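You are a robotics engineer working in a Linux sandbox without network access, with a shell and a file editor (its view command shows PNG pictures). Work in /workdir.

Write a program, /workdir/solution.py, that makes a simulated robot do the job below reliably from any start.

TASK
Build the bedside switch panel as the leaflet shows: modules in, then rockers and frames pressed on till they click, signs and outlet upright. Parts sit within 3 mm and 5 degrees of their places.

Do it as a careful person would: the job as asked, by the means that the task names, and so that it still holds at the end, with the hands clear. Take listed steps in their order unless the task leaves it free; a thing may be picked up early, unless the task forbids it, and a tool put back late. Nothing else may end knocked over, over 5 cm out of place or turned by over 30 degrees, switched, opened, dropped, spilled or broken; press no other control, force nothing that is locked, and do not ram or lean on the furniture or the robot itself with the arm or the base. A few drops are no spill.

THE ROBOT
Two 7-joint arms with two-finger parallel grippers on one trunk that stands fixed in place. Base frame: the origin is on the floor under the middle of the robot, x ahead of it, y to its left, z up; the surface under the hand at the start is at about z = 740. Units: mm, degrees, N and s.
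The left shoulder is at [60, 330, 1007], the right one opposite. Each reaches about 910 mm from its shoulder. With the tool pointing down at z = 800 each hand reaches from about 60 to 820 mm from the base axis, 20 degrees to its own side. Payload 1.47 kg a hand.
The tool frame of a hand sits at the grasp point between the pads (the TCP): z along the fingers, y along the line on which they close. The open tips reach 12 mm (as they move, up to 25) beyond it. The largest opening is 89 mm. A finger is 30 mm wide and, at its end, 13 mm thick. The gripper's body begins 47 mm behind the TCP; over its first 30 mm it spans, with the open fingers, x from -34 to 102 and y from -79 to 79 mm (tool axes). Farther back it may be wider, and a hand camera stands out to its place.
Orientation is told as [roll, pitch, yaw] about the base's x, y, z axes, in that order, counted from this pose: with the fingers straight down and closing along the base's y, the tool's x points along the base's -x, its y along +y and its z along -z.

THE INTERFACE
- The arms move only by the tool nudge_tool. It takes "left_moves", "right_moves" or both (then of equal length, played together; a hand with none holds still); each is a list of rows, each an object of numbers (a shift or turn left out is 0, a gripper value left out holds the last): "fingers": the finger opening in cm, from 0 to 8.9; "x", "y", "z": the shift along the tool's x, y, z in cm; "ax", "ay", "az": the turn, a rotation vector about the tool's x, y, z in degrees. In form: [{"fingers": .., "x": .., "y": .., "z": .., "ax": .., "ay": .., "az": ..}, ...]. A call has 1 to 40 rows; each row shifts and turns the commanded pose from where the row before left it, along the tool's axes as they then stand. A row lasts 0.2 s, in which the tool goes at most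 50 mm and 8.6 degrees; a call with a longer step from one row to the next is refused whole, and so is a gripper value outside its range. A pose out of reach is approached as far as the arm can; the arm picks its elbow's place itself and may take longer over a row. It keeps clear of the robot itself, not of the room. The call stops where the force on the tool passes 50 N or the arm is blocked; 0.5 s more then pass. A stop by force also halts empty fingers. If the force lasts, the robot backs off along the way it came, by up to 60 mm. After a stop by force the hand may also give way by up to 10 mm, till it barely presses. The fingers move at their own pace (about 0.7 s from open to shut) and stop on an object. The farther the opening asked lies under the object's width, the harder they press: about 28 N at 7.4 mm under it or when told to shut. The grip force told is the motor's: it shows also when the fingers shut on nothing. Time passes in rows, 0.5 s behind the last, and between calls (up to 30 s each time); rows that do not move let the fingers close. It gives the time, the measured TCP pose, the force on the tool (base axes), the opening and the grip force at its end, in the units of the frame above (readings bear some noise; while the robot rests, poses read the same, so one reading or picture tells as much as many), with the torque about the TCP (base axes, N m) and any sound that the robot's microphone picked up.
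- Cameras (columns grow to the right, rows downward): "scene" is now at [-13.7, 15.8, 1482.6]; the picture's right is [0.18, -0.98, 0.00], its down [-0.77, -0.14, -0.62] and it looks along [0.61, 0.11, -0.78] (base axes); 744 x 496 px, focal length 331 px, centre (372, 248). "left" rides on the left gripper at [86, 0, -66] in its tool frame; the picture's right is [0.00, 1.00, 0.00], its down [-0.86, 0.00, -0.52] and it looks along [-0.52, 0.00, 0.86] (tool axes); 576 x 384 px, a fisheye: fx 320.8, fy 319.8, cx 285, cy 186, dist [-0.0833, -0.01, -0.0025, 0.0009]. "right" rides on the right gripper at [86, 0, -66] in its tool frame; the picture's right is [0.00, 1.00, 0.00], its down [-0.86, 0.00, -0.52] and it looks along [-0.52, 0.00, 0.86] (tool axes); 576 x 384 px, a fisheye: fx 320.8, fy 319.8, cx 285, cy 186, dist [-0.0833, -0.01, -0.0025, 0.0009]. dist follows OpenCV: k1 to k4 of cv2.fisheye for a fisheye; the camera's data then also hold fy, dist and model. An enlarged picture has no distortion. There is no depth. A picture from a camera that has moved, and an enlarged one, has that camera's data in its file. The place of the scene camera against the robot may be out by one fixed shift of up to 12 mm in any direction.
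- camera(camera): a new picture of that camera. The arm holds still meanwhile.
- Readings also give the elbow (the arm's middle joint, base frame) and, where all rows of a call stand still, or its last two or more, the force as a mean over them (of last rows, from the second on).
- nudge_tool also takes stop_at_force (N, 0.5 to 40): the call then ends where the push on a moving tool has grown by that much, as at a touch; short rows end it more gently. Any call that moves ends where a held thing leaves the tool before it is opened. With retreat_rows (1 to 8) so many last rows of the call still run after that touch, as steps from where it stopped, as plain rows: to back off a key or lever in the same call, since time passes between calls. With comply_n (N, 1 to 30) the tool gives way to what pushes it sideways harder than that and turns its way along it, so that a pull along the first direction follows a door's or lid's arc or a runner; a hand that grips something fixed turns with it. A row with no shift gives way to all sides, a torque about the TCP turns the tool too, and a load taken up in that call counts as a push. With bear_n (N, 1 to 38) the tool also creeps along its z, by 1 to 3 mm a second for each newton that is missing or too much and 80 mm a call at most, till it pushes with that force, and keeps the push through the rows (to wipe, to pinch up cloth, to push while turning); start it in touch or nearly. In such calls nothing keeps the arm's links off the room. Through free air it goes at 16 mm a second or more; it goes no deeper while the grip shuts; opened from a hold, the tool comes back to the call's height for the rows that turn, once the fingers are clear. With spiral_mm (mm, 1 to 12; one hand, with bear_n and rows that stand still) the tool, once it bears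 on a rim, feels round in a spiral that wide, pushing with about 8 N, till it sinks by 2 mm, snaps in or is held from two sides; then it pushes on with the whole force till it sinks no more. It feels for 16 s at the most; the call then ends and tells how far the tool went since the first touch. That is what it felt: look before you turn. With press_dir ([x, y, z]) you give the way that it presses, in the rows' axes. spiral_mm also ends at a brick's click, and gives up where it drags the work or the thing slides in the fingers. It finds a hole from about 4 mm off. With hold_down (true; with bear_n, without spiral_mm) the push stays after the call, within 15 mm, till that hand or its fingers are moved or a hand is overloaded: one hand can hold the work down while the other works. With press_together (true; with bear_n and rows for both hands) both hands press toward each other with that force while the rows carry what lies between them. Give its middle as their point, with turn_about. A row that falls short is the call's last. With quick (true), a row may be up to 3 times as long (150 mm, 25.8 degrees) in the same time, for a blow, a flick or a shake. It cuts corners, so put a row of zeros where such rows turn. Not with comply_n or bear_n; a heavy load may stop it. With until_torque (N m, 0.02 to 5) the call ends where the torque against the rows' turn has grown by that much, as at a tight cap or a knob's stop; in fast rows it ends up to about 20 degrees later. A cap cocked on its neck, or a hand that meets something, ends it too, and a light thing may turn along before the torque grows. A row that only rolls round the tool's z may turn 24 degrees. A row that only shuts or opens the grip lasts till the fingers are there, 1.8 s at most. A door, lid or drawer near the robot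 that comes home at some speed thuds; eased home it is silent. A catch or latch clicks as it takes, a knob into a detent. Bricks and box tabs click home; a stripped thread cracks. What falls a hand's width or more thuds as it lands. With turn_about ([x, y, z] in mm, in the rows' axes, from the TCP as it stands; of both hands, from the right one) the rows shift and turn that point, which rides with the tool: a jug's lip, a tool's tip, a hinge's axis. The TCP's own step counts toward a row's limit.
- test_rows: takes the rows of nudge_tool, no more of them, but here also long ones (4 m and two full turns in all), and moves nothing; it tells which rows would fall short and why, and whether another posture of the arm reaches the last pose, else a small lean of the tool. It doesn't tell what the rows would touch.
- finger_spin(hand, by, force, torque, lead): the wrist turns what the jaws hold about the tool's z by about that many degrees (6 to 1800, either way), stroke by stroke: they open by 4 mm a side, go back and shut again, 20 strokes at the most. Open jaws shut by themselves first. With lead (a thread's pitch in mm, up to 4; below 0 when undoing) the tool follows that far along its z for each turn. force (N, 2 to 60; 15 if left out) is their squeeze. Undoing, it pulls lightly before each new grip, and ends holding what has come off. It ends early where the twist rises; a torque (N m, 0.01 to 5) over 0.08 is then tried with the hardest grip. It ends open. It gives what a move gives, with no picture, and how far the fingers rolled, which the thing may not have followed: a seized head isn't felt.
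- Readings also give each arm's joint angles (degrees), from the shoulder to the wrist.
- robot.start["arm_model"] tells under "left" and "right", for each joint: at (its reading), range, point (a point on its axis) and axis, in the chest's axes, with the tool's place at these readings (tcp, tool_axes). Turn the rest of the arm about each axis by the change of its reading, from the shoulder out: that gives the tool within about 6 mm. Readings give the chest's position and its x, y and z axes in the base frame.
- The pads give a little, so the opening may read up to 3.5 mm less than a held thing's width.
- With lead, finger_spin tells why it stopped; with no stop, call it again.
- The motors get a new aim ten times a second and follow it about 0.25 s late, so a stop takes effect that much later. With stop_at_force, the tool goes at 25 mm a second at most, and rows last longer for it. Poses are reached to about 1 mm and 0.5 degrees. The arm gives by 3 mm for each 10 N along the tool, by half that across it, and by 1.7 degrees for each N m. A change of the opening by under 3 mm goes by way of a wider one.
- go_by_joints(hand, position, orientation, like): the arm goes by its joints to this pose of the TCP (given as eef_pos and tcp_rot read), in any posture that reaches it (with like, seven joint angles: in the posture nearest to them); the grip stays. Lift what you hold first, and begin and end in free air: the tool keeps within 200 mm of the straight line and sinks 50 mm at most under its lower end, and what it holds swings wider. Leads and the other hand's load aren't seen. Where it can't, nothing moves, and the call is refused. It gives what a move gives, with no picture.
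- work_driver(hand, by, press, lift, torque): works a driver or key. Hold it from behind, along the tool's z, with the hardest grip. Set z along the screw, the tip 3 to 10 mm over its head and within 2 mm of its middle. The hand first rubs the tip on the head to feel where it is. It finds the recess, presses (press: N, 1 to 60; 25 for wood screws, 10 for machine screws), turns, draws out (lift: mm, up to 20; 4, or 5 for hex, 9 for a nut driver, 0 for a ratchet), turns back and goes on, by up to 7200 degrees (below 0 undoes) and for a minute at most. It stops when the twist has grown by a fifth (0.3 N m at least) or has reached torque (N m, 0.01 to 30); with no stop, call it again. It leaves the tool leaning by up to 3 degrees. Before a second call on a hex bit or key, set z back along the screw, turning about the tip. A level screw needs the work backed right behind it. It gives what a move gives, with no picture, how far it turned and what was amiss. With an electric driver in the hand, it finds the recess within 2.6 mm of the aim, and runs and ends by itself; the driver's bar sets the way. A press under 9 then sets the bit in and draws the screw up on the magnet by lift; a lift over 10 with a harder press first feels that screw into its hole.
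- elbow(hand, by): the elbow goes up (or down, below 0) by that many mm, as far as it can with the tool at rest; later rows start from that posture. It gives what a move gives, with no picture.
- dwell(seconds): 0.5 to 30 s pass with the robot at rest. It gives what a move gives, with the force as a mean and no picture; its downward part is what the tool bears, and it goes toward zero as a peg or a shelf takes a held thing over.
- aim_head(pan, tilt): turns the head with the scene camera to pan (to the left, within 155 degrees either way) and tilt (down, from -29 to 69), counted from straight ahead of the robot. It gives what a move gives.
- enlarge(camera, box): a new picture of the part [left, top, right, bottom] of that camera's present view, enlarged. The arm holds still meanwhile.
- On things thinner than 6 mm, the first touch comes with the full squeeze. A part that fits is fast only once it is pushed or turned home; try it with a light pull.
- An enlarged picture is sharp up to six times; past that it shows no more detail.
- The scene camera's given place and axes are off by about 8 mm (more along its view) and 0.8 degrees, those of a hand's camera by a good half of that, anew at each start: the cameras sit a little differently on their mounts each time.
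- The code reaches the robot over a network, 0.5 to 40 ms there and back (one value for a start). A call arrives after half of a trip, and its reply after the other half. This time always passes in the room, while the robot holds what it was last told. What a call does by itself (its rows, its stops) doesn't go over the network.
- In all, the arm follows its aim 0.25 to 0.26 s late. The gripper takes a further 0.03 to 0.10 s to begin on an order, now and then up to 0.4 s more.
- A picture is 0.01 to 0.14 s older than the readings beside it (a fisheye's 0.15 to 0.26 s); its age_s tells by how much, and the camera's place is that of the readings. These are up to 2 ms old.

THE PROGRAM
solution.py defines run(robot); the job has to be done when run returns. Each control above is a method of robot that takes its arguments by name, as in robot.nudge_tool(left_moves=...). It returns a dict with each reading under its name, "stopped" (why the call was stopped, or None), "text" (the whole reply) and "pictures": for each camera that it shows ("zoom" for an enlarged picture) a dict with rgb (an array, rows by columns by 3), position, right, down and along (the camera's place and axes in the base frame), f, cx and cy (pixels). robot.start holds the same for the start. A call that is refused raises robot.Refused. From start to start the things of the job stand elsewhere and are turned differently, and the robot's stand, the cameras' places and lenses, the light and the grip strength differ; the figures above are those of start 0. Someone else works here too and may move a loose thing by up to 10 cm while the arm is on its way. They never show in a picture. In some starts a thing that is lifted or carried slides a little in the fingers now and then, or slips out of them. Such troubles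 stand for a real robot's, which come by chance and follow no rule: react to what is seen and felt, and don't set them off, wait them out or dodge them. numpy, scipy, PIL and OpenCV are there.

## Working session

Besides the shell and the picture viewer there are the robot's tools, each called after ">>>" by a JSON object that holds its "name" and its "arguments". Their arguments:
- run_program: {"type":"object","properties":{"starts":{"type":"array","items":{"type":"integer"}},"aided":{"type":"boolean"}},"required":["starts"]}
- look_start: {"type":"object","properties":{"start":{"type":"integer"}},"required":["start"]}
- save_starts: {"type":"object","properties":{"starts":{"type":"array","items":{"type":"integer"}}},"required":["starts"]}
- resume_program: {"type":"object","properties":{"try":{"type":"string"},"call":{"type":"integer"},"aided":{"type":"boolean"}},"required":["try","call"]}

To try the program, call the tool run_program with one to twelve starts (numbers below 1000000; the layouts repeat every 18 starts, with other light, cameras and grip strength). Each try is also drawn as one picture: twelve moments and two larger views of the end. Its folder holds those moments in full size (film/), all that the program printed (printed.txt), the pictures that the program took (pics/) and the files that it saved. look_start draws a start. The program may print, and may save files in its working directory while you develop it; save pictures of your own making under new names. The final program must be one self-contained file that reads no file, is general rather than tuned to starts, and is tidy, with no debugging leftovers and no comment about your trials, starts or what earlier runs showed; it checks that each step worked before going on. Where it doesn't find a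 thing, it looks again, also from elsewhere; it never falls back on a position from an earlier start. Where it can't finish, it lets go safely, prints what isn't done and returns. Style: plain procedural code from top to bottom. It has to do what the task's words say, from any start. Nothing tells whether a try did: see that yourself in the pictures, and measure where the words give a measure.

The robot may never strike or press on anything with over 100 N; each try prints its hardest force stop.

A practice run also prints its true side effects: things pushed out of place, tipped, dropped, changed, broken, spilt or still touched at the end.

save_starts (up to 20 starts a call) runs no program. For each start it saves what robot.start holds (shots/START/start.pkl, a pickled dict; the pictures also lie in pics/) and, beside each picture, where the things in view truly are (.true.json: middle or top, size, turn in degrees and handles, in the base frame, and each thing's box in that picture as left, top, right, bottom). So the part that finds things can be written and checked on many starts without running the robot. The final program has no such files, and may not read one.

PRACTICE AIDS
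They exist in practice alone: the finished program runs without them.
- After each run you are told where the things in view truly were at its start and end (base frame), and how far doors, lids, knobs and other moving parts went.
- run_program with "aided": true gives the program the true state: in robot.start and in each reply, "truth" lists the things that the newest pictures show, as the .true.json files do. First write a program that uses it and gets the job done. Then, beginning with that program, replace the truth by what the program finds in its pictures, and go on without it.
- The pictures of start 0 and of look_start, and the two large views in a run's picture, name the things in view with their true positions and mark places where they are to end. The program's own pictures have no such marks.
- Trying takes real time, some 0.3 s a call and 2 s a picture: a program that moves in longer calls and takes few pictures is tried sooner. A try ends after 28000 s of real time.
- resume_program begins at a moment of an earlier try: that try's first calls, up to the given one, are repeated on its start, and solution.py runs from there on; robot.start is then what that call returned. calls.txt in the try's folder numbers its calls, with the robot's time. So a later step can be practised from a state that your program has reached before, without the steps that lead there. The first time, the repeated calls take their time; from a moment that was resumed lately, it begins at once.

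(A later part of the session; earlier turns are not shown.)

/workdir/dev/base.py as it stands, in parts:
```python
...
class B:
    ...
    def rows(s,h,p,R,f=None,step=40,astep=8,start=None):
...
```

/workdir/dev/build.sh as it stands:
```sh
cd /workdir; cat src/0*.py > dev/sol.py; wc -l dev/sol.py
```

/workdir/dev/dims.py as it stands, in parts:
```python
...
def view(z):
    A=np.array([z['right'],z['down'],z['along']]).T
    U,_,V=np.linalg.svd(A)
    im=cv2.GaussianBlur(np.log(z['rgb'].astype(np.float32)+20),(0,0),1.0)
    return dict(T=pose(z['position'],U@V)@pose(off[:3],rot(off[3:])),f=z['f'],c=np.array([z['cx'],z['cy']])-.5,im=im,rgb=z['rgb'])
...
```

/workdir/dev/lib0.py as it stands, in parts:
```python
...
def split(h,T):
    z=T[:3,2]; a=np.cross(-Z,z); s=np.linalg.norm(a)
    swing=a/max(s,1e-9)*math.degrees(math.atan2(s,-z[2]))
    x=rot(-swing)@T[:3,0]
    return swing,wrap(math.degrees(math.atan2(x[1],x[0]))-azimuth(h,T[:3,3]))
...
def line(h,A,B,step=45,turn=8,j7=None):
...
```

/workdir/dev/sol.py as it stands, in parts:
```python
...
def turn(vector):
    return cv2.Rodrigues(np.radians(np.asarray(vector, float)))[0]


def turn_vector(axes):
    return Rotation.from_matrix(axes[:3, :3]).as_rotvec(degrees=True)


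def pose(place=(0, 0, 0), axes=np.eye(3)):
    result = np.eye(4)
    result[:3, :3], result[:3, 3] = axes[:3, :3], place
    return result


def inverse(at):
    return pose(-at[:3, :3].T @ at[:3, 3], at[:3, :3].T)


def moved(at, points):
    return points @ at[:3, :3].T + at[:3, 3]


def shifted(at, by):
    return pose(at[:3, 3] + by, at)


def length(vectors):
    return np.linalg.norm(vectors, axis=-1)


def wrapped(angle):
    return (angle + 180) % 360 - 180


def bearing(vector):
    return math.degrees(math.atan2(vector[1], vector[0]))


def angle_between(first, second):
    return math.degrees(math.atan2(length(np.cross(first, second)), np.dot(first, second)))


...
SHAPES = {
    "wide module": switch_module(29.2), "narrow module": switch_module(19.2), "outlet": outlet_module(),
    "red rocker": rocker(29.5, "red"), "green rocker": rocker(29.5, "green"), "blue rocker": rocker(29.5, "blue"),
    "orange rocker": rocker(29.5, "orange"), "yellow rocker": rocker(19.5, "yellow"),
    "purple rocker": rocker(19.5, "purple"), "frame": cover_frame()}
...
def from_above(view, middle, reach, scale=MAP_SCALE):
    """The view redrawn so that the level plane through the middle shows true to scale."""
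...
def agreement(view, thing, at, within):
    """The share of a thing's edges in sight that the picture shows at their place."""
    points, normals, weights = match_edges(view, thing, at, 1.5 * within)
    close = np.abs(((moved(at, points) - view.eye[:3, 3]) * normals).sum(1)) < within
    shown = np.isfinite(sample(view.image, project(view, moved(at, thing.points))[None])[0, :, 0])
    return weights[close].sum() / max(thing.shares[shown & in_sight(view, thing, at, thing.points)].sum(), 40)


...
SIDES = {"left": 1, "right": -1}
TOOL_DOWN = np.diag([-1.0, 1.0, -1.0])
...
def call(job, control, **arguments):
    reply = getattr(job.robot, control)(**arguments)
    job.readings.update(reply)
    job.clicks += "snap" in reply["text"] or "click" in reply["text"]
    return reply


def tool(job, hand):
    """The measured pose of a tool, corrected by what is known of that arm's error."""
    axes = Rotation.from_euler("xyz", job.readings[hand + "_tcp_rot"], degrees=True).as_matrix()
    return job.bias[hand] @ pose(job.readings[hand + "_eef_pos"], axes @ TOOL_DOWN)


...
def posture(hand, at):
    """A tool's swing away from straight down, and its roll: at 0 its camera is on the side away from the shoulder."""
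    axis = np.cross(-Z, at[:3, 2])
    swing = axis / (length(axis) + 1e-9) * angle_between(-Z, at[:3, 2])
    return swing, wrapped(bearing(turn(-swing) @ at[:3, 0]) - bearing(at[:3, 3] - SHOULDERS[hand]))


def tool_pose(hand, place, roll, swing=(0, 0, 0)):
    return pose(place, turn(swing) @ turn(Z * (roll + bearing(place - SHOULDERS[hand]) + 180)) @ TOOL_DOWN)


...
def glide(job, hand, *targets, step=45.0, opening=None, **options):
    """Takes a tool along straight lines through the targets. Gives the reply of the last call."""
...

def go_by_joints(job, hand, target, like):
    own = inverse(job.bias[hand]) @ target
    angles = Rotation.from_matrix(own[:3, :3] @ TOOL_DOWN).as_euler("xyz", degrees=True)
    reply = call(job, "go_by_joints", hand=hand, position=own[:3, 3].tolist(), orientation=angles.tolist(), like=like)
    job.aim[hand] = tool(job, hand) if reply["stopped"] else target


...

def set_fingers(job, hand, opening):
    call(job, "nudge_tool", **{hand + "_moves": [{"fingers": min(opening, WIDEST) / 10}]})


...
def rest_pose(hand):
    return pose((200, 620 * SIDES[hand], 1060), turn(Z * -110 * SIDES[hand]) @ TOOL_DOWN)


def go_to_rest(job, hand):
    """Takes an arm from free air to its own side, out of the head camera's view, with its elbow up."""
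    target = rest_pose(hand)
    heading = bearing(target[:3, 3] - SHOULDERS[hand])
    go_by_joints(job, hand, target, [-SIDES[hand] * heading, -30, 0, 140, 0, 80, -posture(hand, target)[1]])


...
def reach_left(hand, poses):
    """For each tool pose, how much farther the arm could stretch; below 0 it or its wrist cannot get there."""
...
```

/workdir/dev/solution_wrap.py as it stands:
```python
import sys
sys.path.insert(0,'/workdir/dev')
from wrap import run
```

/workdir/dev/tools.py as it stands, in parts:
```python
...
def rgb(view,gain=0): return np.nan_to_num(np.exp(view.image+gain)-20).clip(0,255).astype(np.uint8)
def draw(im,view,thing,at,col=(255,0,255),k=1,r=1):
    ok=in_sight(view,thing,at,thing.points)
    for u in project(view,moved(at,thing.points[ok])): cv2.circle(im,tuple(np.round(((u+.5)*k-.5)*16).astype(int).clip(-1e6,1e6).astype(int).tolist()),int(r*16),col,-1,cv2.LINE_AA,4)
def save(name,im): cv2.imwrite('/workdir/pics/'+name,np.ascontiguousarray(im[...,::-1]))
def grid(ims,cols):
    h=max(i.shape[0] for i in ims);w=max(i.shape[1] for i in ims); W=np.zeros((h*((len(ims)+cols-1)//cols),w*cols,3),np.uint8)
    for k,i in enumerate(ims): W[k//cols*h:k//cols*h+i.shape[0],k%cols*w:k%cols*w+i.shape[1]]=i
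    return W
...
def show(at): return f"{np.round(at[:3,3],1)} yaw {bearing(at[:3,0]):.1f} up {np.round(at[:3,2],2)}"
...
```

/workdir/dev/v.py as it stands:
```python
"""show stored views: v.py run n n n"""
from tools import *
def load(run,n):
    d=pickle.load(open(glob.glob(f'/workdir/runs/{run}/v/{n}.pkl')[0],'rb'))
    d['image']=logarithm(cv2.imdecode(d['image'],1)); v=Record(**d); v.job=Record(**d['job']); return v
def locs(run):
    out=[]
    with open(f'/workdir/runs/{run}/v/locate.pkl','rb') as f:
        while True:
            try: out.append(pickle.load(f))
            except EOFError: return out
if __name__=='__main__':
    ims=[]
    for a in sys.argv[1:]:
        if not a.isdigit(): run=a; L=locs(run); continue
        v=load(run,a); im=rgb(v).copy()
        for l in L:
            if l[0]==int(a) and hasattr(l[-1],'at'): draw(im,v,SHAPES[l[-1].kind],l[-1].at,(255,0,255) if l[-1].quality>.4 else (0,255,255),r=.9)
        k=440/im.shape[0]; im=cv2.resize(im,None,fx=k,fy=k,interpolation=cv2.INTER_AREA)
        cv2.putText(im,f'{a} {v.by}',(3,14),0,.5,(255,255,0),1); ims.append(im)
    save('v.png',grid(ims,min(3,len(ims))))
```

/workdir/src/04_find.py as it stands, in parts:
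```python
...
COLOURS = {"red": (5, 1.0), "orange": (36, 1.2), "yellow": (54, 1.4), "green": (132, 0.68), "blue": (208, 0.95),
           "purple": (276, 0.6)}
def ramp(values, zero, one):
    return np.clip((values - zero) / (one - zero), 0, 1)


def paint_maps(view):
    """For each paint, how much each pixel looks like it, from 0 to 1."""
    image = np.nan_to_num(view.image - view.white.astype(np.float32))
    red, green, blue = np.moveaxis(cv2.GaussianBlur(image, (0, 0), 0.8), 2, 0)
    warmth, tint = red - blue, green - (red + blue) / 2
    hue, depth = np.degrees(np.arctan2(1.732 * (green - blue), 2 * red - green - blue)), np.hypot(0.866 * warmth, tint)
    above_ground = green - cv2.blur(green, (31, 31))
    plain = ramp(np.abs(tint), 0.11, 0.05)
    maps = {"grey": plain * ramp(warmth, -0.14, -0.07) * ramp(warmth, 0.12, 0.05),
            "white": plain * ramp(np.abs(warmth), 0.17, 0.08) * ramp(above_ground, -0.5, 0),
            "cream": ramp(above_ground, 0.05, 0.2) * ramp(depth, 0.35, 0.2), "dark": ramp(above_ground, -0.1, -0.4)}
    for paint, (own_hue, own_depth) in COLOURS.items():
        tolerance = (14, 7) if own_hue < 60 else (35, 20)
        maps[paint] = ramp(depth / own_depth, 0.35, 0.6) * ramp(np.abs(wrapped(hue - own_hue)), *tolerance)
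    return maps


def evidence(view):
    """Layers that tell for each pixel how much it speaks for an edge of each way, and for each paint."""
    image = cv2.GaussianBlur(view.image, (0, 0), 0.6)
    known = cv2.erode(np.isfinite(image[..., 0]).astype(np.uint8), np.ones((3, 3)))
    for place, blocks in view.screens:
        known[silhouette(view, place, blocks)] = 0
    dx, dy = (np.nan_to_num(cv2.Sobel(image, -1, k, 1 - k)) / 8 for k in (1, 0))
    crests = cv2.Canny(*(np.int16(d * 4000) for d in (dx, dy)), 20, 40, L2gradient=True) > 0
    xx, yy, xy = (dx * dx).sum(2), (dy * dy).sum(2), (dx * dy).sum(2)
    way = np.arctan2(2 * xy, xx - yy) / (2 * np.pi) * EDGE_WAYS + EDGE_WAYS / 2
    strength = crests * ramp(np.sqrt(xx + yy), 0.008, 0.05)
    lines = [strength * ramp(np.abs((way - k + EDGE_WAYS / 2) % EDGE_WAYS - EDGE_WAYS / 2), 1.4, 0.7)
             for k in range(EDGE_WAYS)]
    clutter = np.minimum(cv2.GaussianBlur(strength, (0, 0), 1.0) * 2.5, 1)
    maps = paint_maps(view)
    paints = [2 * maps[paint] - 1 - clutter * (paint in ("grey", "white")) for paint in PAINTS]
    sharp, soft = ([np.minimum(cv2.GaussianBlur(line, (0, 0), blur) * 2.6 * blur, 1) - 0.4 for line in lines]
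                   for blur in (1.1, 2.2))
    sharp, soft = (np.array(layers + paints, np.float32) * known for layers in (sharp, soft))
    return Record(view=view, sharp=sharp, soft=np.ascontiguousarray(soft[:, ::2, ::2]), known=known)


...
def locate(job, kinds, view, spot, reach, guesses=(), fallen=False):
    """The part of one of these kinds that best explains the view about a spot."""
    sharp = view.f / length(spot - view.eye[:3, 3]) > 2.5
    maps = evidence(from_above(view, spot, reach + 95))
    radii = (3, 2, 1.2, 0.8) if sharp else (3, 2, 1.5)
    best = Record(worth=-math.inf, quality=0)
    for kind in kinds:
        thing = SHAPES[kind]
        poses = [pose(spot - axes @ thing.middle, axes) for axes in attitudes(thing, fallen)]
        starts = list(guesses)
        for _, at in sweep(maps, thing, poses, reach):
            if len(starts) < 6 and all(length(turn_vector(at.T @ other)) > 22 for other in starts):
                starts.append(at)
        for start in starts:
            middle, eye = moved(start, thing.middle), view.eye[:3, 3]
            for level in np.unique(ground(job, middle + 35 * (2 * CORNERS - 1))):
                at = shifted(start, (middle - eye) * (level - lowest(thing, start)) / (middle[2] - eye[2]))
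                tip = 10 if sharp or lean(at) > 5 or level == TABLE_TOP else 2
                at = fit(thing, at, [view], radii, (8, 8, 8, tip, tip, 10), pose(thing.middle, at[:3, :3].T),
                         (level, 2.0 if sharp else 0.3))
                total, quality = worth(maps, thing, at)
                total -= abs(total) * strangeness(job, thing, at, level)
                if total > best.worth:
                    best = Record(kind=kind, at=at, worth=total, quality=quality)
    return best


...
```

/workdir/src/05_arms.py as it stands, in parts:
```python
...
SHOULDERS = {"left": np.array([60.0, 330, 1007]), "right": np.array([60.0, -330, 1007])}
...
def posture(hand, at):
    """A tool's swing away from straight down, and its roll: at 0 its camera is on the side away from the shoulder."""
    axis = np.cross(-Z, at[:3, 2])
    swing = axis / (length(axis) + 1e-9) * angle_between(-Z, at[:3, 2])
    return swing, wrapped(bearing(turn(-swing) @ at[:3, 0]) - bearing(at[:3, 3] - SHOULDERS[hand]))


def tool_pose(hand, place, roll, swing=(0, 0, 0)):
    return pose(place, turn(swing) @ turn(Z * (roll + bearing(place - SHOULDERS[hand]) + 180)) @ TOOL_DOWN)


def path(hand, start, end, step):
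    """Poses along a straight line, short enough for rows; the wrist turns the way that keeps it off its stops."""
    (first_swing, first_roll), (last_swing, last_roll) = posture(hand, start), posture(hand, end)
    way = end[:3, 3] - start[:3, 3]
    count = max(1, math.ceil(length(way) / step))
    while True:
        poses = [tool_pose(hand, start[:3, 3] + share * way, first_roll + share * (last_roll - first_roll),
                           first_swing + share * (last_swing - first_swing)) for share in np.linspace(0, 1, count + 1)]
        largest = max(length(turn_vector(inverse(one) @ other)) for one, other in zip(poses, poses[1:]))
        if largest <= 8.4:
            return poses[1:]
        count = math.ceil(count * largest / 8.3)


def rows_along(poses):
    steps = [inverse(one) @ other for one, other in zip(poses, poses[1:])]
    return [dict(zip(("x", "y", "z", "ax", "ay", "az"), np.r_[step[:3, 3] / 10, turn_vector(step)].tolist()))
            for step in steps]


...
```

```bash
cd /workdir; cat > dev/press.py <<'E'
import sys,re,glob
for f in sys.argv[1:]:
    L=open(f).read().split('\n'); miss=None
    for i,l in enumerate(L):
        if '== FILL' in l: kind=l.split('FILL')[1]
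        if ' plan ' in l and 'SEAT' in l: hand=re.search('(left|right)',l).group(1); roll=re.findall(r'roll(-?\d+)',l)[1]
        if 'MISS' in l: miss=l.split('MISS')[1]; j=i
        if '  press ' in l:
            low=[x for x in L[j:i] if 'lower left' in x]; sp=[re.search(r'touch: (\[.*?\])',x).group(1) for x in L[j:i] if 'first touch' in x]
            print(f.split('/')[1][4:],kind.replace(' module','M').replace(' rocker','R'),hand[0],roll,re.sub(' +',' ',miss),'|',re.sub(' +',' ',low[0].split('left')[1]),sp or '','snap'*any('snap' in x for x in L[j:i]),re.sub(' +',' ',l.split('press')[1].split(' r[')[0]))
E
python dev/press.py runs/015*/log.txt; cd dev; python v.py 015_start16 15 31 40 015_start3 12 90 5
```

```text
start16  wideM -148.7 l -59  [ 0.3 0.2 24.1] r[-0.1 -0.2 -0.2] |  23.2 xy [0.8 0.4] ['[-0.4, 0.4, -20.7]']   True [-0.4 -0.4 -0. ]
start16  wideM -118.3 r 37  [-0.8 0.4 24.2] r[ 0.3 0.4 -0. ] |  21.9 xy [ 0.3 -0.4] ['[-5.7, -0.5, -0.1]']   True [ 0.4 -5.4 0.3]
start16  wideM -59.7 r 41  [ 0.5 0.5 24.2] r[-0.3 -0.1 -0.2] |  2.8 xy [-0. 0.1]    True [-0.1 0.1 0.2]
start16  wideM -29.3 r 44  [-0.1 -0.1 24.3] r[ 0.1 0.3 -0.3] |  22.5 xy [ 0.4 -0.3] ['[-0.2, -0.9, -19.9]']   True [ 0.7 0.1 -0.2]
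start16  outlet 133.5 r 62  [-0.6 -0.4 23.7] r[-0.2 0.3 -0. ] |  2.9 xy [-0.3 -0.2]    True [-0.1 -0.6 0.8]
start16  narrowM 44.5 r 51  [ 0.2 0. 24.4] r[ 0.1 -0.8 -0.3] |  2.6 xy [0. 0.2]    True [-0. 0.1 -0.3]
start16  narrowM 24.2 r 48  [ 0.5 -0.3 23.7] r[ 0. -0.2 0.3] |  21.8 xy [-0. 0.1] ['[-0.3, -1.5, -20.1]']   True [ 0.9 -0.4 -1. ]
start16  narrowM 64.8 r 54  [ 0.9 0.4 24.1] r[ 0.1 -0.5 -0.3] |  23.2 xy [0. 0.5] ['[-0.6, -1.7, -20.6]']   True [ 2. -0.6 -0.9]
start16  blueR -59.7 r -139  [-0. 0.1 5.6] r[-0.1 0.3 -0. ] |  1.2 xy [-0.1 0.9]  snap  True [-1.2 -0.2 -1.1]
start16  orangeR -29.3 r 44  [ 0.4 -0.1 5.9] r[-0.1 -0.8 -0.1] |  3.7 xy [-0.1 -0.2]    False [-0.1 0.5 -0.1]
start16  orangeR -29.3 r 44  [-0.5 -0.3 6.2] r[-0.3 1.4 -0.1] |  3.5 xy [ 0.5 -1.1]  snap  True [0.6 0. 0.7]
start3  wideM -148.7 l 104  [-0.1 0.2 23.9] r[-0. 0. 0.3] |  2.7 xy [0.1 0.3]    True [-0.1 0.1 0. ]
start3  wideM -118.3 l 109  [ 0.1 0.2 23.7] r[-0.1 0.2 0.1] |  1.6 xy [ 0.4 -0.1]    True [ 0.7 0.6 -1. ]
start3  wideM -59.7 l 116  [-0.3 0.3 24.3] r[ 0.3 0.4 -0.2] |  2.4 xy [ 0.1 -0.4]    True [ 0. 0.7 -0.3]
start3  wideM -29.3 r 40  [ 0.6 0.1 23.6] r[ 0.2 -0.5 -0.2] |  22.4 xy [0.8 0.2] ['[-0.5, -1.4, -20.8]']   True [ 1.8 -0.1 -0.8]
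start3  outlet 133.5 r 52  [ 0.5 0.3 23.6] r[ 0. -0.2 0.3] |  2.4 xy [ 0.2 -0.2]    True [0.8 0.4 0.2]
start3  narrowM 44.5 l 127  [-0. 0.2 23.8] r[ 0.1 -0.3 -0. ] |  0.8 xy [ 0.5 -0.8]    True [ 1. 0.9 -1.3]
start3  narrowM 24.2 l 125  [ 0.1 0.5 24. ] r[ 0.2 -0.1 0.4] |  1.6 xy [ 0.1 -0.8]    True [ 0.9 0.7 -1.1]
start3  narrowM 64.8 r 47  [-1.2 -0.5 24.3] r[-0.1 0.8 0.1] |  2.6 xy [ 0.5 -0.7]    True [0.7 0.4 0.1]
start3  redR -148.7 r 33  [-0.3 0.2 6.3] r[ 0.1 -0.6 -0.1] |  3.4 xy [ 0.1 -0.9]  snap  True [1.4 0.1 0.7]
start3  blueR -59.7 l 116  [-0.2 0.4 6.1] r[ 0.1 0.2 -0.1] |  1.5 xy [-0.3 -0.9]  snap  True [ 1.3 -0.2 -0.7]
start3  orangeR -29.3 l -60  [-0.1 0.3 6. ] r[ 0.1 -0.5 0.1] |  1.6 xy [0.5 0.2]  snap  True [-0.3 0.5 -0.7]
```

View /workdir/pics/v.png

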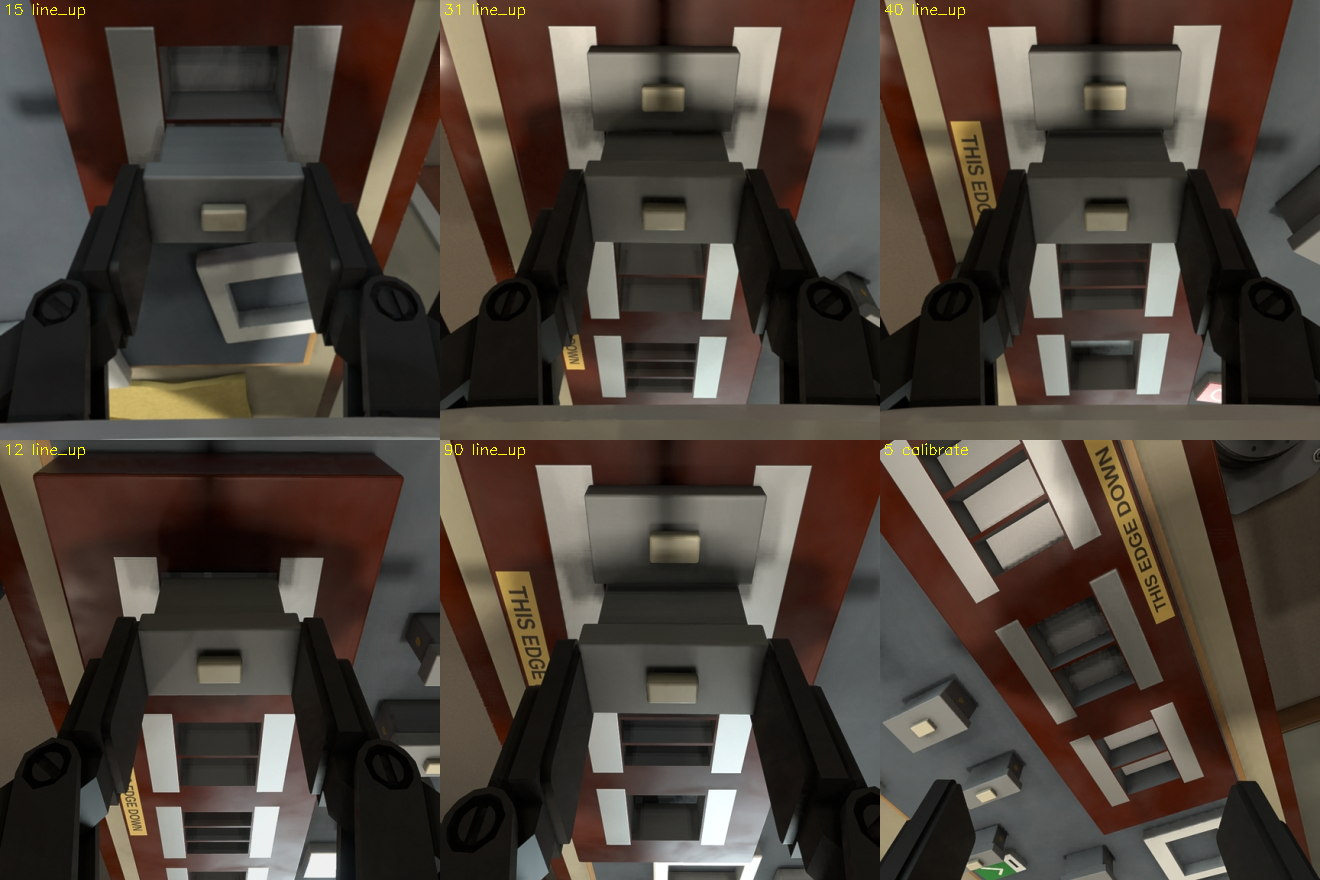

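```bash
cd /workdir; grep -n -A14 "held v 15[57]" runs/015_start16/log.txt | head -0; awk '/FILL orange rocker/{n++} n==2' runs/015_start16/log.txt | grep -v "locate\|plan\|inspect" | grep -B8 -A16 "press False" | cut -c1-170 | sed 's/  */ /g'; cat > dev/fk.py <<'E'
from tools import *
D=pickle.load(open('/workdir/shots/16/start.pkl','rb'))
def fk(hand,q):
    m=D['arm_model'][hand]; T=np.eye(4)
    for a,p,d in zip(m['axis'],m['point'],np.array(q)-m['at']):
        T=T@pose(p,turn(np.array(a)*d))@pose(-np.array(p))
    return pose((0,0,1007))@T@pose(m['tcp'],np.array(m['tool_axes']).T)
def ik(hand,at,like):
    r=least_squares(lambda q:np.r_[(fk(hand,q)-at)[:3,3],turn_vector(inverse(fk(hand,q))@at)*5,(q-like)*.02],like); return r.x
if __name__=='__main__':
    for h in SIDES:
        for q in ([0,0,0,90,0,90,0],[0,0,0,0,0,0,0],[0,0,0,180,0,0,0]): print(h,q,show(fk(h,q)))
    m=D['arm_model']['left']; P=np.array(m['point']); print(length(P[3]-P[1]),length(P[5]-P[3]),length(P[6]-P[5]))
E
cd dev; python fk.py
```

```text
2984.4 c1709 lower left 0.4 xy [0. 0.3]
2985.4 c1711 held v 249 [0.8 0.7 0.7] r[-0.2 -0.7 0.1] q0.48 in tool [ 3.2 0.7 24.3]
2985.4 c1711 seat [ 0. -0. -0.6] r[0. 0. 0.] a0.82 MISS [ 0.4 0.6 11.8] r[-0.4 -0.6 -0. ]
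2988.5 c1715 held v 250 [-0.1 0. -0.6] r[-0.2 -0.8 -0.1] q0.50 in tool [ 3.4 0.8 24.9]
2988.5 c1715 seat [-0.2 0.1 -0.6] r[0. 0. 0.] a0.78 MISS [ 0.4 -0.1 5.9] r[-0.1 -0.8 -0.1]
2990.9 c1716 nudge_tool ['stopped in row 6 (right hand): TOUCH'] F [0.0, -0.5, 1.7] op 50.6
2990.9 c1716 lower left 3.7 xy [-0.1 -0.2]
2992.0 c1717 NOTE bear 14 
2992.0 c1717 press False [-0.1 0.5 -0.1] r[ 0.5 -0.6 0.1]
2992.0 c1717 NOTE press failed orange rocker
2995.9 c1722 held v 251 [ 0.1 -0.2 0.9] r[-0.2 -1.2 0.2] q0.48 in tool [ 3.3 0.5 24. ]
2995.9 c1722 seat [ 0.1 -0.1 -0.5] r[ 0. 0. -0.] a0.83 MISS [ 0.8 0.3 11.6] r[-0.7 -2.8 0.3]
2998.3 c1725 held v 252 [-0.2 12.4 -0.5] r[ 0.9 -0.2 -180. ] q0.58 in tool [ 3.5 12.9 24.7]
2998.3 c1725 NOTE held v 252 [-0.2 12.4 -0.5] r[ 0.9 -0.2 -180. ]
2998.3 c1725 seat [-0.1 0.1 -0.6] r[ 0. 0. -0.] a0.78 MISS [ 0.1 12. 5.7] r[ -1.1 0.3 179.9]
2998.3 c1725 NOTE line_up refused orange rocker
3004.2 c1727 nudge_tool ['stopped in row 8 (right hand): TOUCH'] F [-1.1, 0.2, 1.6] op 50.6
3004.2 c1727 lower left 2.4 xy [-0.1 0.3]
3008.6 c1729 lower left 0.3 xy [-0.7 -0.4]
3010.2 c1730 nudge_tool ['stopped in row 6 (right hand): TOUCH'] F [-0.1, -0.3, 0.7] op 50.6
3010.2 c1730 lower left 6.8 xy [ 0.2 -0.7]
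3012.3 c1732 put down orange rocker [498.8 2.6 750. ] y8 u[ 0 0 100]
3020.7 c1739 lower left 0.8 xy [-1.5 0.2]
3022.1 c1740 take True off [-1.4 0.1 0.6] op 50.5
3026.4 c1742 lower left 0.2 xy [-1.8 -0.4]
left [0, 0, 0, 90, 0, 90, 0] [ 530.9  330.  1130.7] yaw 0.0 up [-0. -0. -1.]
left [0, 0, 0, 0, 0, 0, 0] [ -41.   330.  1889.3] yaw 180.0 up [ 0. -0.  1.]
left [0, 0, 0, 180, 0, 0, 0] [266.  330.  710.6] yaw 0.0 up [ 0. -0. -1.]
right [0, 0, 0, 90, 0, 90, 0] [ 530.9 -330.  1130.7] yaw -0.0 up [ 0.  0. -1.]
right [0, 0, 0, 0, 0, 0, 0] [ -40.8 -330.  1889.1] yaw -180.0 up [-0. -0.  1.]
right [0, 0, 0, 180, 0, 0, 0] [ 265.9 -330.   710.8] yaw -0.0 up [ 0. -0. -1.]
297.6115925161518 351.2220522689314 123.20101460621174
```

```bash
cd /workdir/dev; python v.py 015_start16 250 252 70 104 131 80
```

```text
(no output)
```

View /workdir/pics/v.png

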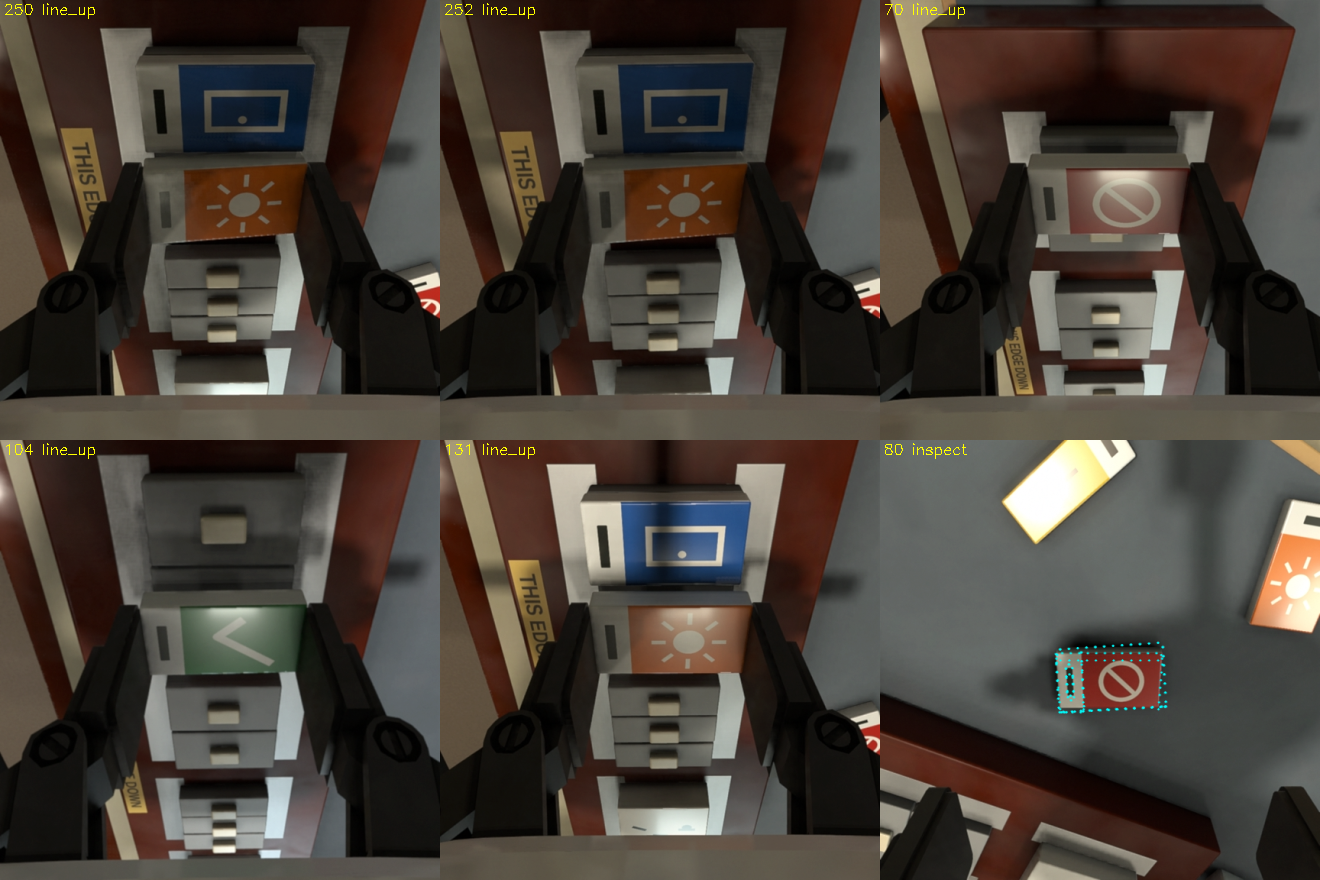

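```bash
cd /workdir; python - <<'E'
import re
p='src/05_arms.py'; s=open(p).read()
a=s.index('def path('); b=s.index('def rows_along')
s=s[:a]+'''def between(hand, start, end, count):
    """Poses at even steps along a straight line; the wrist turns the way that keeps it off its stops."""
    (first_swing, first_roll), (last_swing, last_roll) = posture(hand, start), posture(hand, end)
    return [tool_pose(hand, start[:3, 3] + share * (end - start)[:3, 3], first_roll + share * (last_roll - first_roll),
                      first_swing + share * (last_swing - first_swing)) for share in np.linspace(0, 1, count + 1)]


'''+s[b:]
open('/tmp/arms_new.py','w').write(s)
E
cat > dev/t12.py <<'E'
from fk import *
exec(open('/tmp/arms_new.py').read())
rng=np.random.default_rng(0)
def like(h,at): return np.array([-SIDES[h]*bearing(at[:3,3]-SHOULDERS[h]),0,0,130,0,30,SIDES[h]*posture(h,at)[1]],float)
def rnd(h):
    while 1:
        at=tool_pose(h,np.array([rng.uniform(280,720),rng.uniform(-450,500),rng.uniform(850,900)]),rng.uniform(-130,130))@pose(axes=turn(Y*rng.choice([0,0,0,0,14,-14,28,50])))
        if reach_left(h,at[None])[0]>0: return at
for step,ang in ((1000,100),(300,30),(200,20)):
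    R=[]
    for k in range(60):
        h='left' if k%2 else 'right'; a,b=rnd(h),rnd(h)
        n=math.ceil(max(length((b-a)[:3,3])/step,angle_between(a[:3,2],b[:3,2])/ang))
        W=between(h,a,b,n); Q=[ik(h,w,like(h,w)) for w in W]; sag=side=0
        for w0,w1,q0,q1 in zip(W,W[1:],Q,Q[1:]):
            m=fk(h,(q0+q1)/2)@pose(Z*30); l=between(h,w0,w1,2)[1]@pose(Z*30); sag=max(sag,(l-m)[2,3]); side=max(side,length((l-m)[:2,3]))
        R.append((n,sag,side,np.abs(np.array(Q)[:,[2,4]]).max()))
    R=np.array(R); print(step,ang,R.mean(0),np.percentile(R,90,axis=0),R.max(0))
E
cd dev; python t12.py
```

```text
1000 100 [ 1.    4.09 26.36 13.14] [ 1.    7.03 56.37 28.98] [  1.    81.38 195.01  59.74]
300 30 [ 1.87  1.6  16.68 15.57] [ 2.1   5.81 26.73 34.67] [ 3.   12.6  78.77 94.38]
200 20 [ 2.08  0.69  8.74 13.72] [ 3.    1.76 12.77 32.9 ] [ 4.   11.54 60.54 80.05]
```

```bash
cd /workdir; python - <<'E'
p='src/05_arms.py'; s=open(p).read()
a=s.index('def path('); b=s.index('def rows_along')
s=s[:a]+'''def between(hand, start, end, count):
    """Poses at even steps along a straight line; the wrist turns the way that keeps it off its stops."""
    (first_swing, first_roll), (last_swing, last_roll) = posture(hand, start), posture(hand, end)
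    return [tool_pose(hand, start[:3, 3] + share * (end - start)[:3, 3], first_roll + share * (last_roll - first_roll),
                      first_swing + share * (last_swing - first_swing)) for share in np.linspace(0, 1, count + 1)]


def path(hand, start, end, step):
    """The poses after the start along a straight line, at steps short enough for rows."""
    count = max(1, math.ceil(length((end - start)[:3, 3]) / step))
    while True:
        poses = between(hand, start, end, count)
        largest = max(length(turn_vector(inverse(one) @ other)) for one, other in zip(poses, poses[1:]))
        if largest <= 8.4:
            return poses[1:]
        count = math.ceil(count * largest / 8.3)


'''+s[b:]
a=s.index('def go_by_joints('); b=s.index('def set_fingers')
s=s[:a]+'''def go_by_joints(job, hand, target, like=None):
    """Goes to a pose in the posture nearest to a given one, else with the elbow up. Tells whether it got there."""
    own, side = inverse(job.bias[hand]) @ target, SIDES[hand]
    angles = Rotation.from_matrix(own[:3, :3] @ TOOL_DOWN).as_euler("xyz", degrees=True)
    elbow_up = [-side * bearing(target[:3, 3] - SHOULDERS[hand]), 0, 0, 130, 0, 30, side * posture(hand, target)[1]]
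    try:
        reply = call(job, "go_by_joints", hand=hand, position=own[:3, 3].tolist(), orientation=angles.tolist(),
                     like=like or elbow_up)
    except job.robot.Refused:
        return False
    job.aim[hand] = tool(job, hand) if reply["stopped"] else target
    return not reply["stopped"]


def swing(job, hand, target):
    """Crosses free air by the joints, in stages short enough to keep near the straight line."""
    start = job.aim[hand]
    count = math.ceil(max(length((target - start)[:3, 3]) / 230, angle_between(start[:3, 2], target[:3, 2]) / 25, 1))
    return all(go_by_joints(job, hand, stop) for stop in between(hand, start, target, count)[1:])


def settle(job, hand, target, within):
    """The last few millimetres to a pose in free air; by its joints the arm gets there more exactly."""
    for _ in range(3):
        if not go_by_joints(job, hand, target, job.readings[hand + "_joint angles"]):
            glide(job, hand, target, step=5)
        if length((tool(job, hand) - target)[:2, 3]) < within:
            return


'''+s[b:]
s=s[:s.index('def go_to_rest')].rstrip()+'\n'
s=s.replace("swing = axis / (length(axis)","tip = axis / (length(axis)").replace("return swing, wrapped(bearing(turn(-swing)","return tip, wrapped(bearing(turn(-tip)")
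s=s.replace("roll, swing=(0, 0, 0)):\n    return pose(place, turn(swing) @","roll, tip=(0, 0, 0)):\n    return pose(place, turn(tip) @").replace("first_swing","first_tip").replace("last_swing","last_tip").replace("A tool's swing away","A tool's tip away")
open(p,'w').write(s)
E
sh dev/build.sh; cat > solution.py <<'E'
import sys,pickle
sys.path.insert(0,'/workdir/dev')
from sol import *
np.set_printoptions(suppress=True,precision=1,linewidth=200)
def run(robot):
    job = Record(robot=robot, readings=dict(robot.start), clicks=0, hand=None, aim={}, bias={hand: np.eye(4) for hand in SIDES})
    out=open('j.txt','w',buffering=1); rng=np.random.default_rng(int(robot.start['left_eef_pos'][0]))
    for h in SIDES: go_by_joints(job,h,rest_pose(h))
    for h in SIDES:
        s=SIDES[h]
        for k in range(7):
            T=tool_pose(h,np.array([rng.uniform(330,540),s*rng.uniform(-80,250),850]),rng.uniform(-110,110))
            t=job.readings['time_s']; ok=swing(job,h,shifted(T,Z*16))
            e=lambda T=T:(tool(job,h)-T)[:2,3]
            print(h,ok,f"{job.readings['time_s']-t:.1f}s",np.array(job.readings[h+'_joint angles']).round().astype(int),e(),file=out)
            for mode in 'ABC':
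                go_by_joints(job,h,shifted(T,np.r_[rng.normal(0,1,2),6]))
                r=[]
                if mode=='A':
                    for _ in range(2): go_by_joints(job,h,T,job.readings[h+'_joint angles']); r.append(e())
                elif mode=='B':
                    glide(job,h,T,step=2); r.append(e())
                    glide(job,h,shifted(job.aim[h],np.r_[-e(),-1]),step=2); r.append(e())
                else:
                    go_by_joints(job,h,T,job.readings[h+'_joint angles']); r.append(e())
                    go_by_joints(job,h,shifted(T,np.r_[-e(),0]),job.readings[h+'_joint angles']); r.append(e())
                glide(job,h,shifted(job.aim[h],Z*-3),step=1.5,stop_at_force=6); r.append(e())
                glide(job,h,shifted(job.aim[h],Z*-5),step=1.5,stop_at_force=6); r.append(e())
                print(' ',mode,*np.ravel(r).round(1),file=out)
        swing(job,h,rest_pose(h))
E
echo
```

```text
1605 dev/sol.py
```

>>> {"name": "run_program", "arguments": {"starts": [16,3]}}

```text
start 16: the program ran to its end; ended at 252 s after 236 calls; force stops 0; side effects: none; picture: runs/017_start16/film.png
truly, at the start (base frame, mm): wide switch module middle [639.0, 18.0, 757.0], turned -13.0 degrees; wide switch module middle [463.0, -306.0, 767.0], turned -143.0 degrees; wide switch module middle [383.0, 374.0, 767.0], turned -2.0 degrees; wide switch module middle [498.0, -98.0, 767.0], turned -90.0 degrees; narrow switch module middle [580.0, 141.0, 767.0], turned -84.0 degrees; narrow switch module middle [488.0, -20.0, 767.0], turned -31.0 degrees; narrow switch module middle [295.0, -114.0, 757.0], turned 178.0 degrees; outlet module middle [358.0, -387.0, 768.0], turned -106.0 degrees; wide rocker middle [484.0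, -230.0, 754.0], turned 76.0 degrees; wide rocker middle [661.0, 266.0, 744.0], turned -115.0 degrees; wide rocker middle [571.0, -242.0, 754.0], turned 6.0 degrees; wide rocker middle [578.0, 60.0, 754.0], turned -90.0 degrees; narrow rocker middle [568.0, -53.0, 754.0], turned 64.0 degrees; narrow rocker middle [484.0, -379.0, 754.0], turned -123.0 degrees; narrow rocker middle [506.0, 104.0, 754.0], turned 167.0 degrees; cover frame middle [345.0, 267.0, 756.0], turned -168.0 degrees
truly, at the end (base frame, mm): wide switch module middle [639.0, 18.0, 757.0], turned -13.0 degrees; wide switch module middle [463.0, -306.0, 767.0], turned -143.0 degrees; wide switch module middle [383.0, 374.0, 767.0], turned -2.0 degrees; wide switch module middle [498.0, -98.0, 767.0], turned -90.0 degrees; narrow switch module middle [580.0, 141.0, 767.0], turned -84.0 degrees; narrow switch module middle [488.0, -20.0, 767.0], turned -31.0 degrees; narrow switch module middle [295.0, -114.0, 757.0], turned 178.0 degrees; outlet module middle [358.0, -387.0, 768.0], turned -106.0 degrees; wide rocker middle [484.0, -230.0, 754.0], turned 76.0 degrees; wide rocker middle [661.0, 266.0, 744.0], turned -115.0 degrees; wide rocker middle [571.0, -242.0, 754.0], turned 6.0 degrees; wide rocker middle [578.0, 60.0, 754.0], turned -90.0 degrees; narrow rocker middle [568.0, -53.0, 754.0], turned 64.0 degrees; narrow rocker middle [484.0, -379.0, 754.0], turned -123.0 degrees; narrow rocker middle [506.0, 104.0, 754.0], turned 167.0 degrees; cover frame middle [345.0, 267.0, 756.0], turned -168.0 degrees

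start 3: the program ran to its end; ended at 264 s after 241 calls; force stops 0; side effects: none; picture: runs/017_start3/film.png
truly, at the start (base frame, mm): wide switch module middle [548.0, 132.0, 767.0], turned -90.0 degrees; wide switch module middle [689.0, -60.0, 757.0], turned 169.0 degrees; wide switch module middle [534.0, 349.0, 767.0], turned 88.0 degrees; wide switch module middle [548.0, 2.0, 767.0], turned -90.0 degrees; narrow switch module middle [612.0, 271.0, 767.0], turned 88.0 degrees; narrow switch module middle [562.0, 55.0, 767.0], turned 173.0 degrees; narrow switch module middle [548.0, 202.0, 767.0], turned -90.0 degrees; outlet module middle [403.0, -285.0, 768.0], turned -77.0 degrees; wide rocker middle [639.0, -52.0, 754.0], turned -9.0 degrees; wide rocker middle [624.0, 315.0, 754.0], turned -88.0 degrees; wide rocker middle [522.0, -64.0, 754.0], turned 179.0 degrees; wide rocker middle [663.0, 151.0, 754.0], turned -11.0 degrees; narrow rocker middle [434.0, 451.0, 754.0], turned 81.0 degrees; narrow rocker middle [651.0, -249.0, 754.0], turned 20.0 degrees; narrow rocker middle [644.0, 27.0, 754.0], turned -173.0 degrees; cover frame middle [425.0, 375.0, 756.0], turned -90.0 degrees
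truly, at the end (base frame, mm): wide switch module middle [548.0, 132.0, 767.0], turned -90.0 degrees; wide switch module middle [689.0, -60.0, 757.0], turned 169.0 degrees; wide switch module middle [534.0, 349.0, 767.0], turned 88.0 degrees; wide switch module middle [548.0, 2.0, 767.0], turned -90.0 degrees; narrow switch module middle [612.0, 271.0, 767.0], turned 88.0 degrees; narrow switch module middle [562.0, 55.0, 767.0], turned 173.0 degrees; narrow switch module middle [548.0, 202.0, 767.0], turned -90.0 degrees; outlet module middle [403.0, -285.0, 768.0], turned -77.0 degrees; wide rocker middle [639.0, -52.0, 754.0], turned -9.0 degrees; wide rocker middle [624.0, 315.0, 754.0], turned -88.0 degrees; wide rocker middle [522.0, -64.0, 754.0], turned 179.0 degrees; wide rocker middle [663.0, 151.0, 754.0], turned -11.0 degrees; narrow rocker middle [434.0, 451.0, 754.0], turned 81.0 degrees; narrow rocker middle [651.0, -249.0, 754.0], turned 20.0 degrees; narrow rocker middle [644.0, 27.0, 754.0], turned -173.0 degrees; cover frame middle [425.0, 375.0, 756.0], turned -90.0 degrees
```

```bash
cd /workdir; cp dev/solution_wrap.py solution.py; grep -h -v "^ " runs/017*/j.txt | head -14; python - <<'E'
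import glob,numpy as np
np.set_printoptions(suppress=True,precision=2)
for m in 'ABC':
    a=np.array([list(map(float,l.split()[1:])) for f in glob.glob('runs/017*/j.txt') for l in open(f) if l.startswith('  '+m)]).reshape(-1,4,2)
    d=np.linalg.norm(a,axis=2); print(m,len(a),'mean',d.mean(0),'p90',np.percentile(d,90,axis=0),'max',d.max(0))
E
```

```text
left True 4.5s [ 34  -4   6 139   0  45 -10] [-0.1 -0. ]
left True 1.9s [ 25  12  -2 120   1  48   6] [-0.7 -0.6]
left True 1.9s [ 28  12  -3 120   1  48  68] [-0.1  0.3]
left True 3.0s [ 45  11   4 121  -1  48 -47] [-0.1  0.1]
left True 1.6s [ 35 -10  -4 146  -1  44  -3] [0.  0.1]
left True 1.7s [ 25  13   1 118   0  49 -56] [0.5 0. ]
left True 3.4s [ 35  -9   6 145   1  44  79] [-0.3 -0.2]
right True 4.4s [ 28   8   8 126  -1  47 -71] [0.2 0.9]
right True 1.2s [ 41  26   4 100  -2  54 -78] [ 0.6 -0.4]
right True 2.7s [ 46   4  -2 130   0  46  24] [-0.6 -0.1]
right True 2.3s [ 37  19   3 109  -1  51 -55] [-0.3 -0. ]
right True 1.8s [ 42  -7   3 143   1  44   3] [-0.1 -0.6]
right True 2.2s [ 36   3  -2 131   0  46 -72] [ 0.5 -0.3]
right True 1.0s [ 29   6  -7 128   1  46 -61] [0.1 0.2]
A 28 mean [0.36 0.33 0.45 0.66] p90 [0.59 0.55 0.9  1.13] max [0.86 0.64 1.33 1.34]
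B 28 mean [0.56 0.62 0.76 0.69] p90 [1.03 0.96 1.38 1.1 ] max [1.36 1.08 1.61 1.36]
C 28 mean [0.37 0.43 0.63 0.7 ] p90 [0.54 0.74 1.12 1.24] max [0.63 1.   1.81 1.46]
```

```bash
cd /workdir; python - <<'E'
p='src/04_find.py'; s=open(p).read()
a=s.index('def paint_maps'); b=s.index('    image = cv2.GaussianBlur(view.image, (0, 0), 0.6)')
s=s[:a]+'''def paint_maps(view, close=False):
    """For each paint, how much each pixel looks like it, from 0 to 1.

    From close by the edges tell enough, and the paints are judged mildly, for the hand's shade and for glare."""
    image = np.nan_to_num(view.image - view.white.astype(np.float32))
    red, green, blue = np.moveaxis(cv2.GaussianBlur(image, (0, 0), 0.8), 2, 0)
    warmth, tint = red - blue, green - (red + blue) / 2
    hue, depth = np.degrees(np.arctan2(1.732 * (green - blue), 2 * red - green - blue)), np.hypot(0.866 * warmth, tint)
    above_ground = green - cv2.blur(green, (31, 31))
    plain = ramp(np.abs(tint), 0.11, 0.05)
    maps = {"grey": plain * ramp(warmth, -0.14, -0.07) * ramp(warmth, 0.12, 0.05),
            "white": plain * ramp(np.abs(warmth), 0.17, 0.08) * ramp(above_ground, -0.5, 0),
            "cream": ramp(above_ground, 0.05, 0.2) * ramp(depth, 0.35, 0.2), "dark": ramp(above_ground, -0.1, -0.4)}
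    if close:
        maps["grey"] = maps["white"] = ramp(np.abs(tint), 0.16, 0.08) * ramp(warmth, -0.35, -0.2) * ramp(warmth, 0.5, 0.3)
    glare = 0.8 * ramp(np.nan_to_num(view.image).min(2), 5.35, 5.5)
    for paint, (own_hue, own_depth) in COLOURS.items():
        tolerance = ((24, 9) if close else (14, 7)) if own_hue < 60 else (35, 20)
        enough = ramp(depth, 0.08, 0.25) if close else ramp(depth / own_depth, 0.35, 0.6)
        maps[paint] = np.maximum(enough * ramp(np.abs(wrapped(hue - own_hue)), *tolerance), glare * close)
    return maps


def evidence(view, close=False):
    """Layers that tell for each pixel how much it speaks for an edge of each way, and for each paint."""
'''+s[b:]
s=s.replace("    maps = paint_maps(view)\n    paints","    maps = paint_maps(view, close)\n    paints")
s=s.replace("maps = evidence(from_above(view, spot, reach + 95))","maps = evidence(from_above(view, spot, reach + 95), sharp)")
open(p,'w').write(s)
E
sh dev/build.sh; cat > dev/t13.py <<'E'
"""re-run logged close locate calls"""
from v import *
cv2.setNumThreads(1)
def one(a):
    run,(n,kinds,spot,reach,guesses,fallen,screens,white,old)=a
    v=load(run,n)
    if v.by!='inspect': return None
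    v.screens,v.white=screens,white
    r=locate(v.job,kinds,v,spot,reach,guesses,fallen)
    if not hasattr(r,'at'): return None
    ag=agreement(v,SHAPES[r.kind],r.at,0.8)
    a=from_above(v,moved(r.at,SHAPES[r.kind].middle),55 if r.kind=='frame' else 42,1.45 if r.kind=='frame' else 1.9); im=rgb(a).copy(); a.screens=[]; draw(im,a,SHAPES[r.kind],r.at,r=.6)
    cv2.putText(im,f"{run[9:]}/{n} {r.kind[:6]}",(2,11),0,.4,(0,255,255),1); cv2.putText(im,f"q{r.quality:.2f}({old.quality:.2f}) a{ag:.2f}",(2,156),0,.4,(0,255,255),1)
    return run,n,r,old,ag,im
if __name__=='__main__':
    from multiprocessing import Pool
    jobs=[(run,l) for run in sys.argv[1:] for l in locs(run) if l[4]]
    R=[r for r in Pool(2).imap(one,jobs,4) if r]; pickle.dump(R,open('/tmp/t13.pkl','wb'))
    R.sort(key=lambda r:r[2].quality); print(len(R),np.histogram([r[2].quality for r in R],np.arange(-.5,1,.1))[0])
    sel=[r for r in R if .2<r[2].quality<.58]; print(len(sel)); sel=sel[::max(1,round(len(sel)/60))][:70]
    save('m.png',grid([r[-1] for r in sel],10))
E
cd dev; time python t13.py 015_start3 015_start16
```

```text
1611 dev/sol.py
347 [ 2  0  1  2  7 44 30 29 36 31 25 32 53 51]
114
real	5m8.193s
user	9m31.749s
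sys	0m13.337s
```

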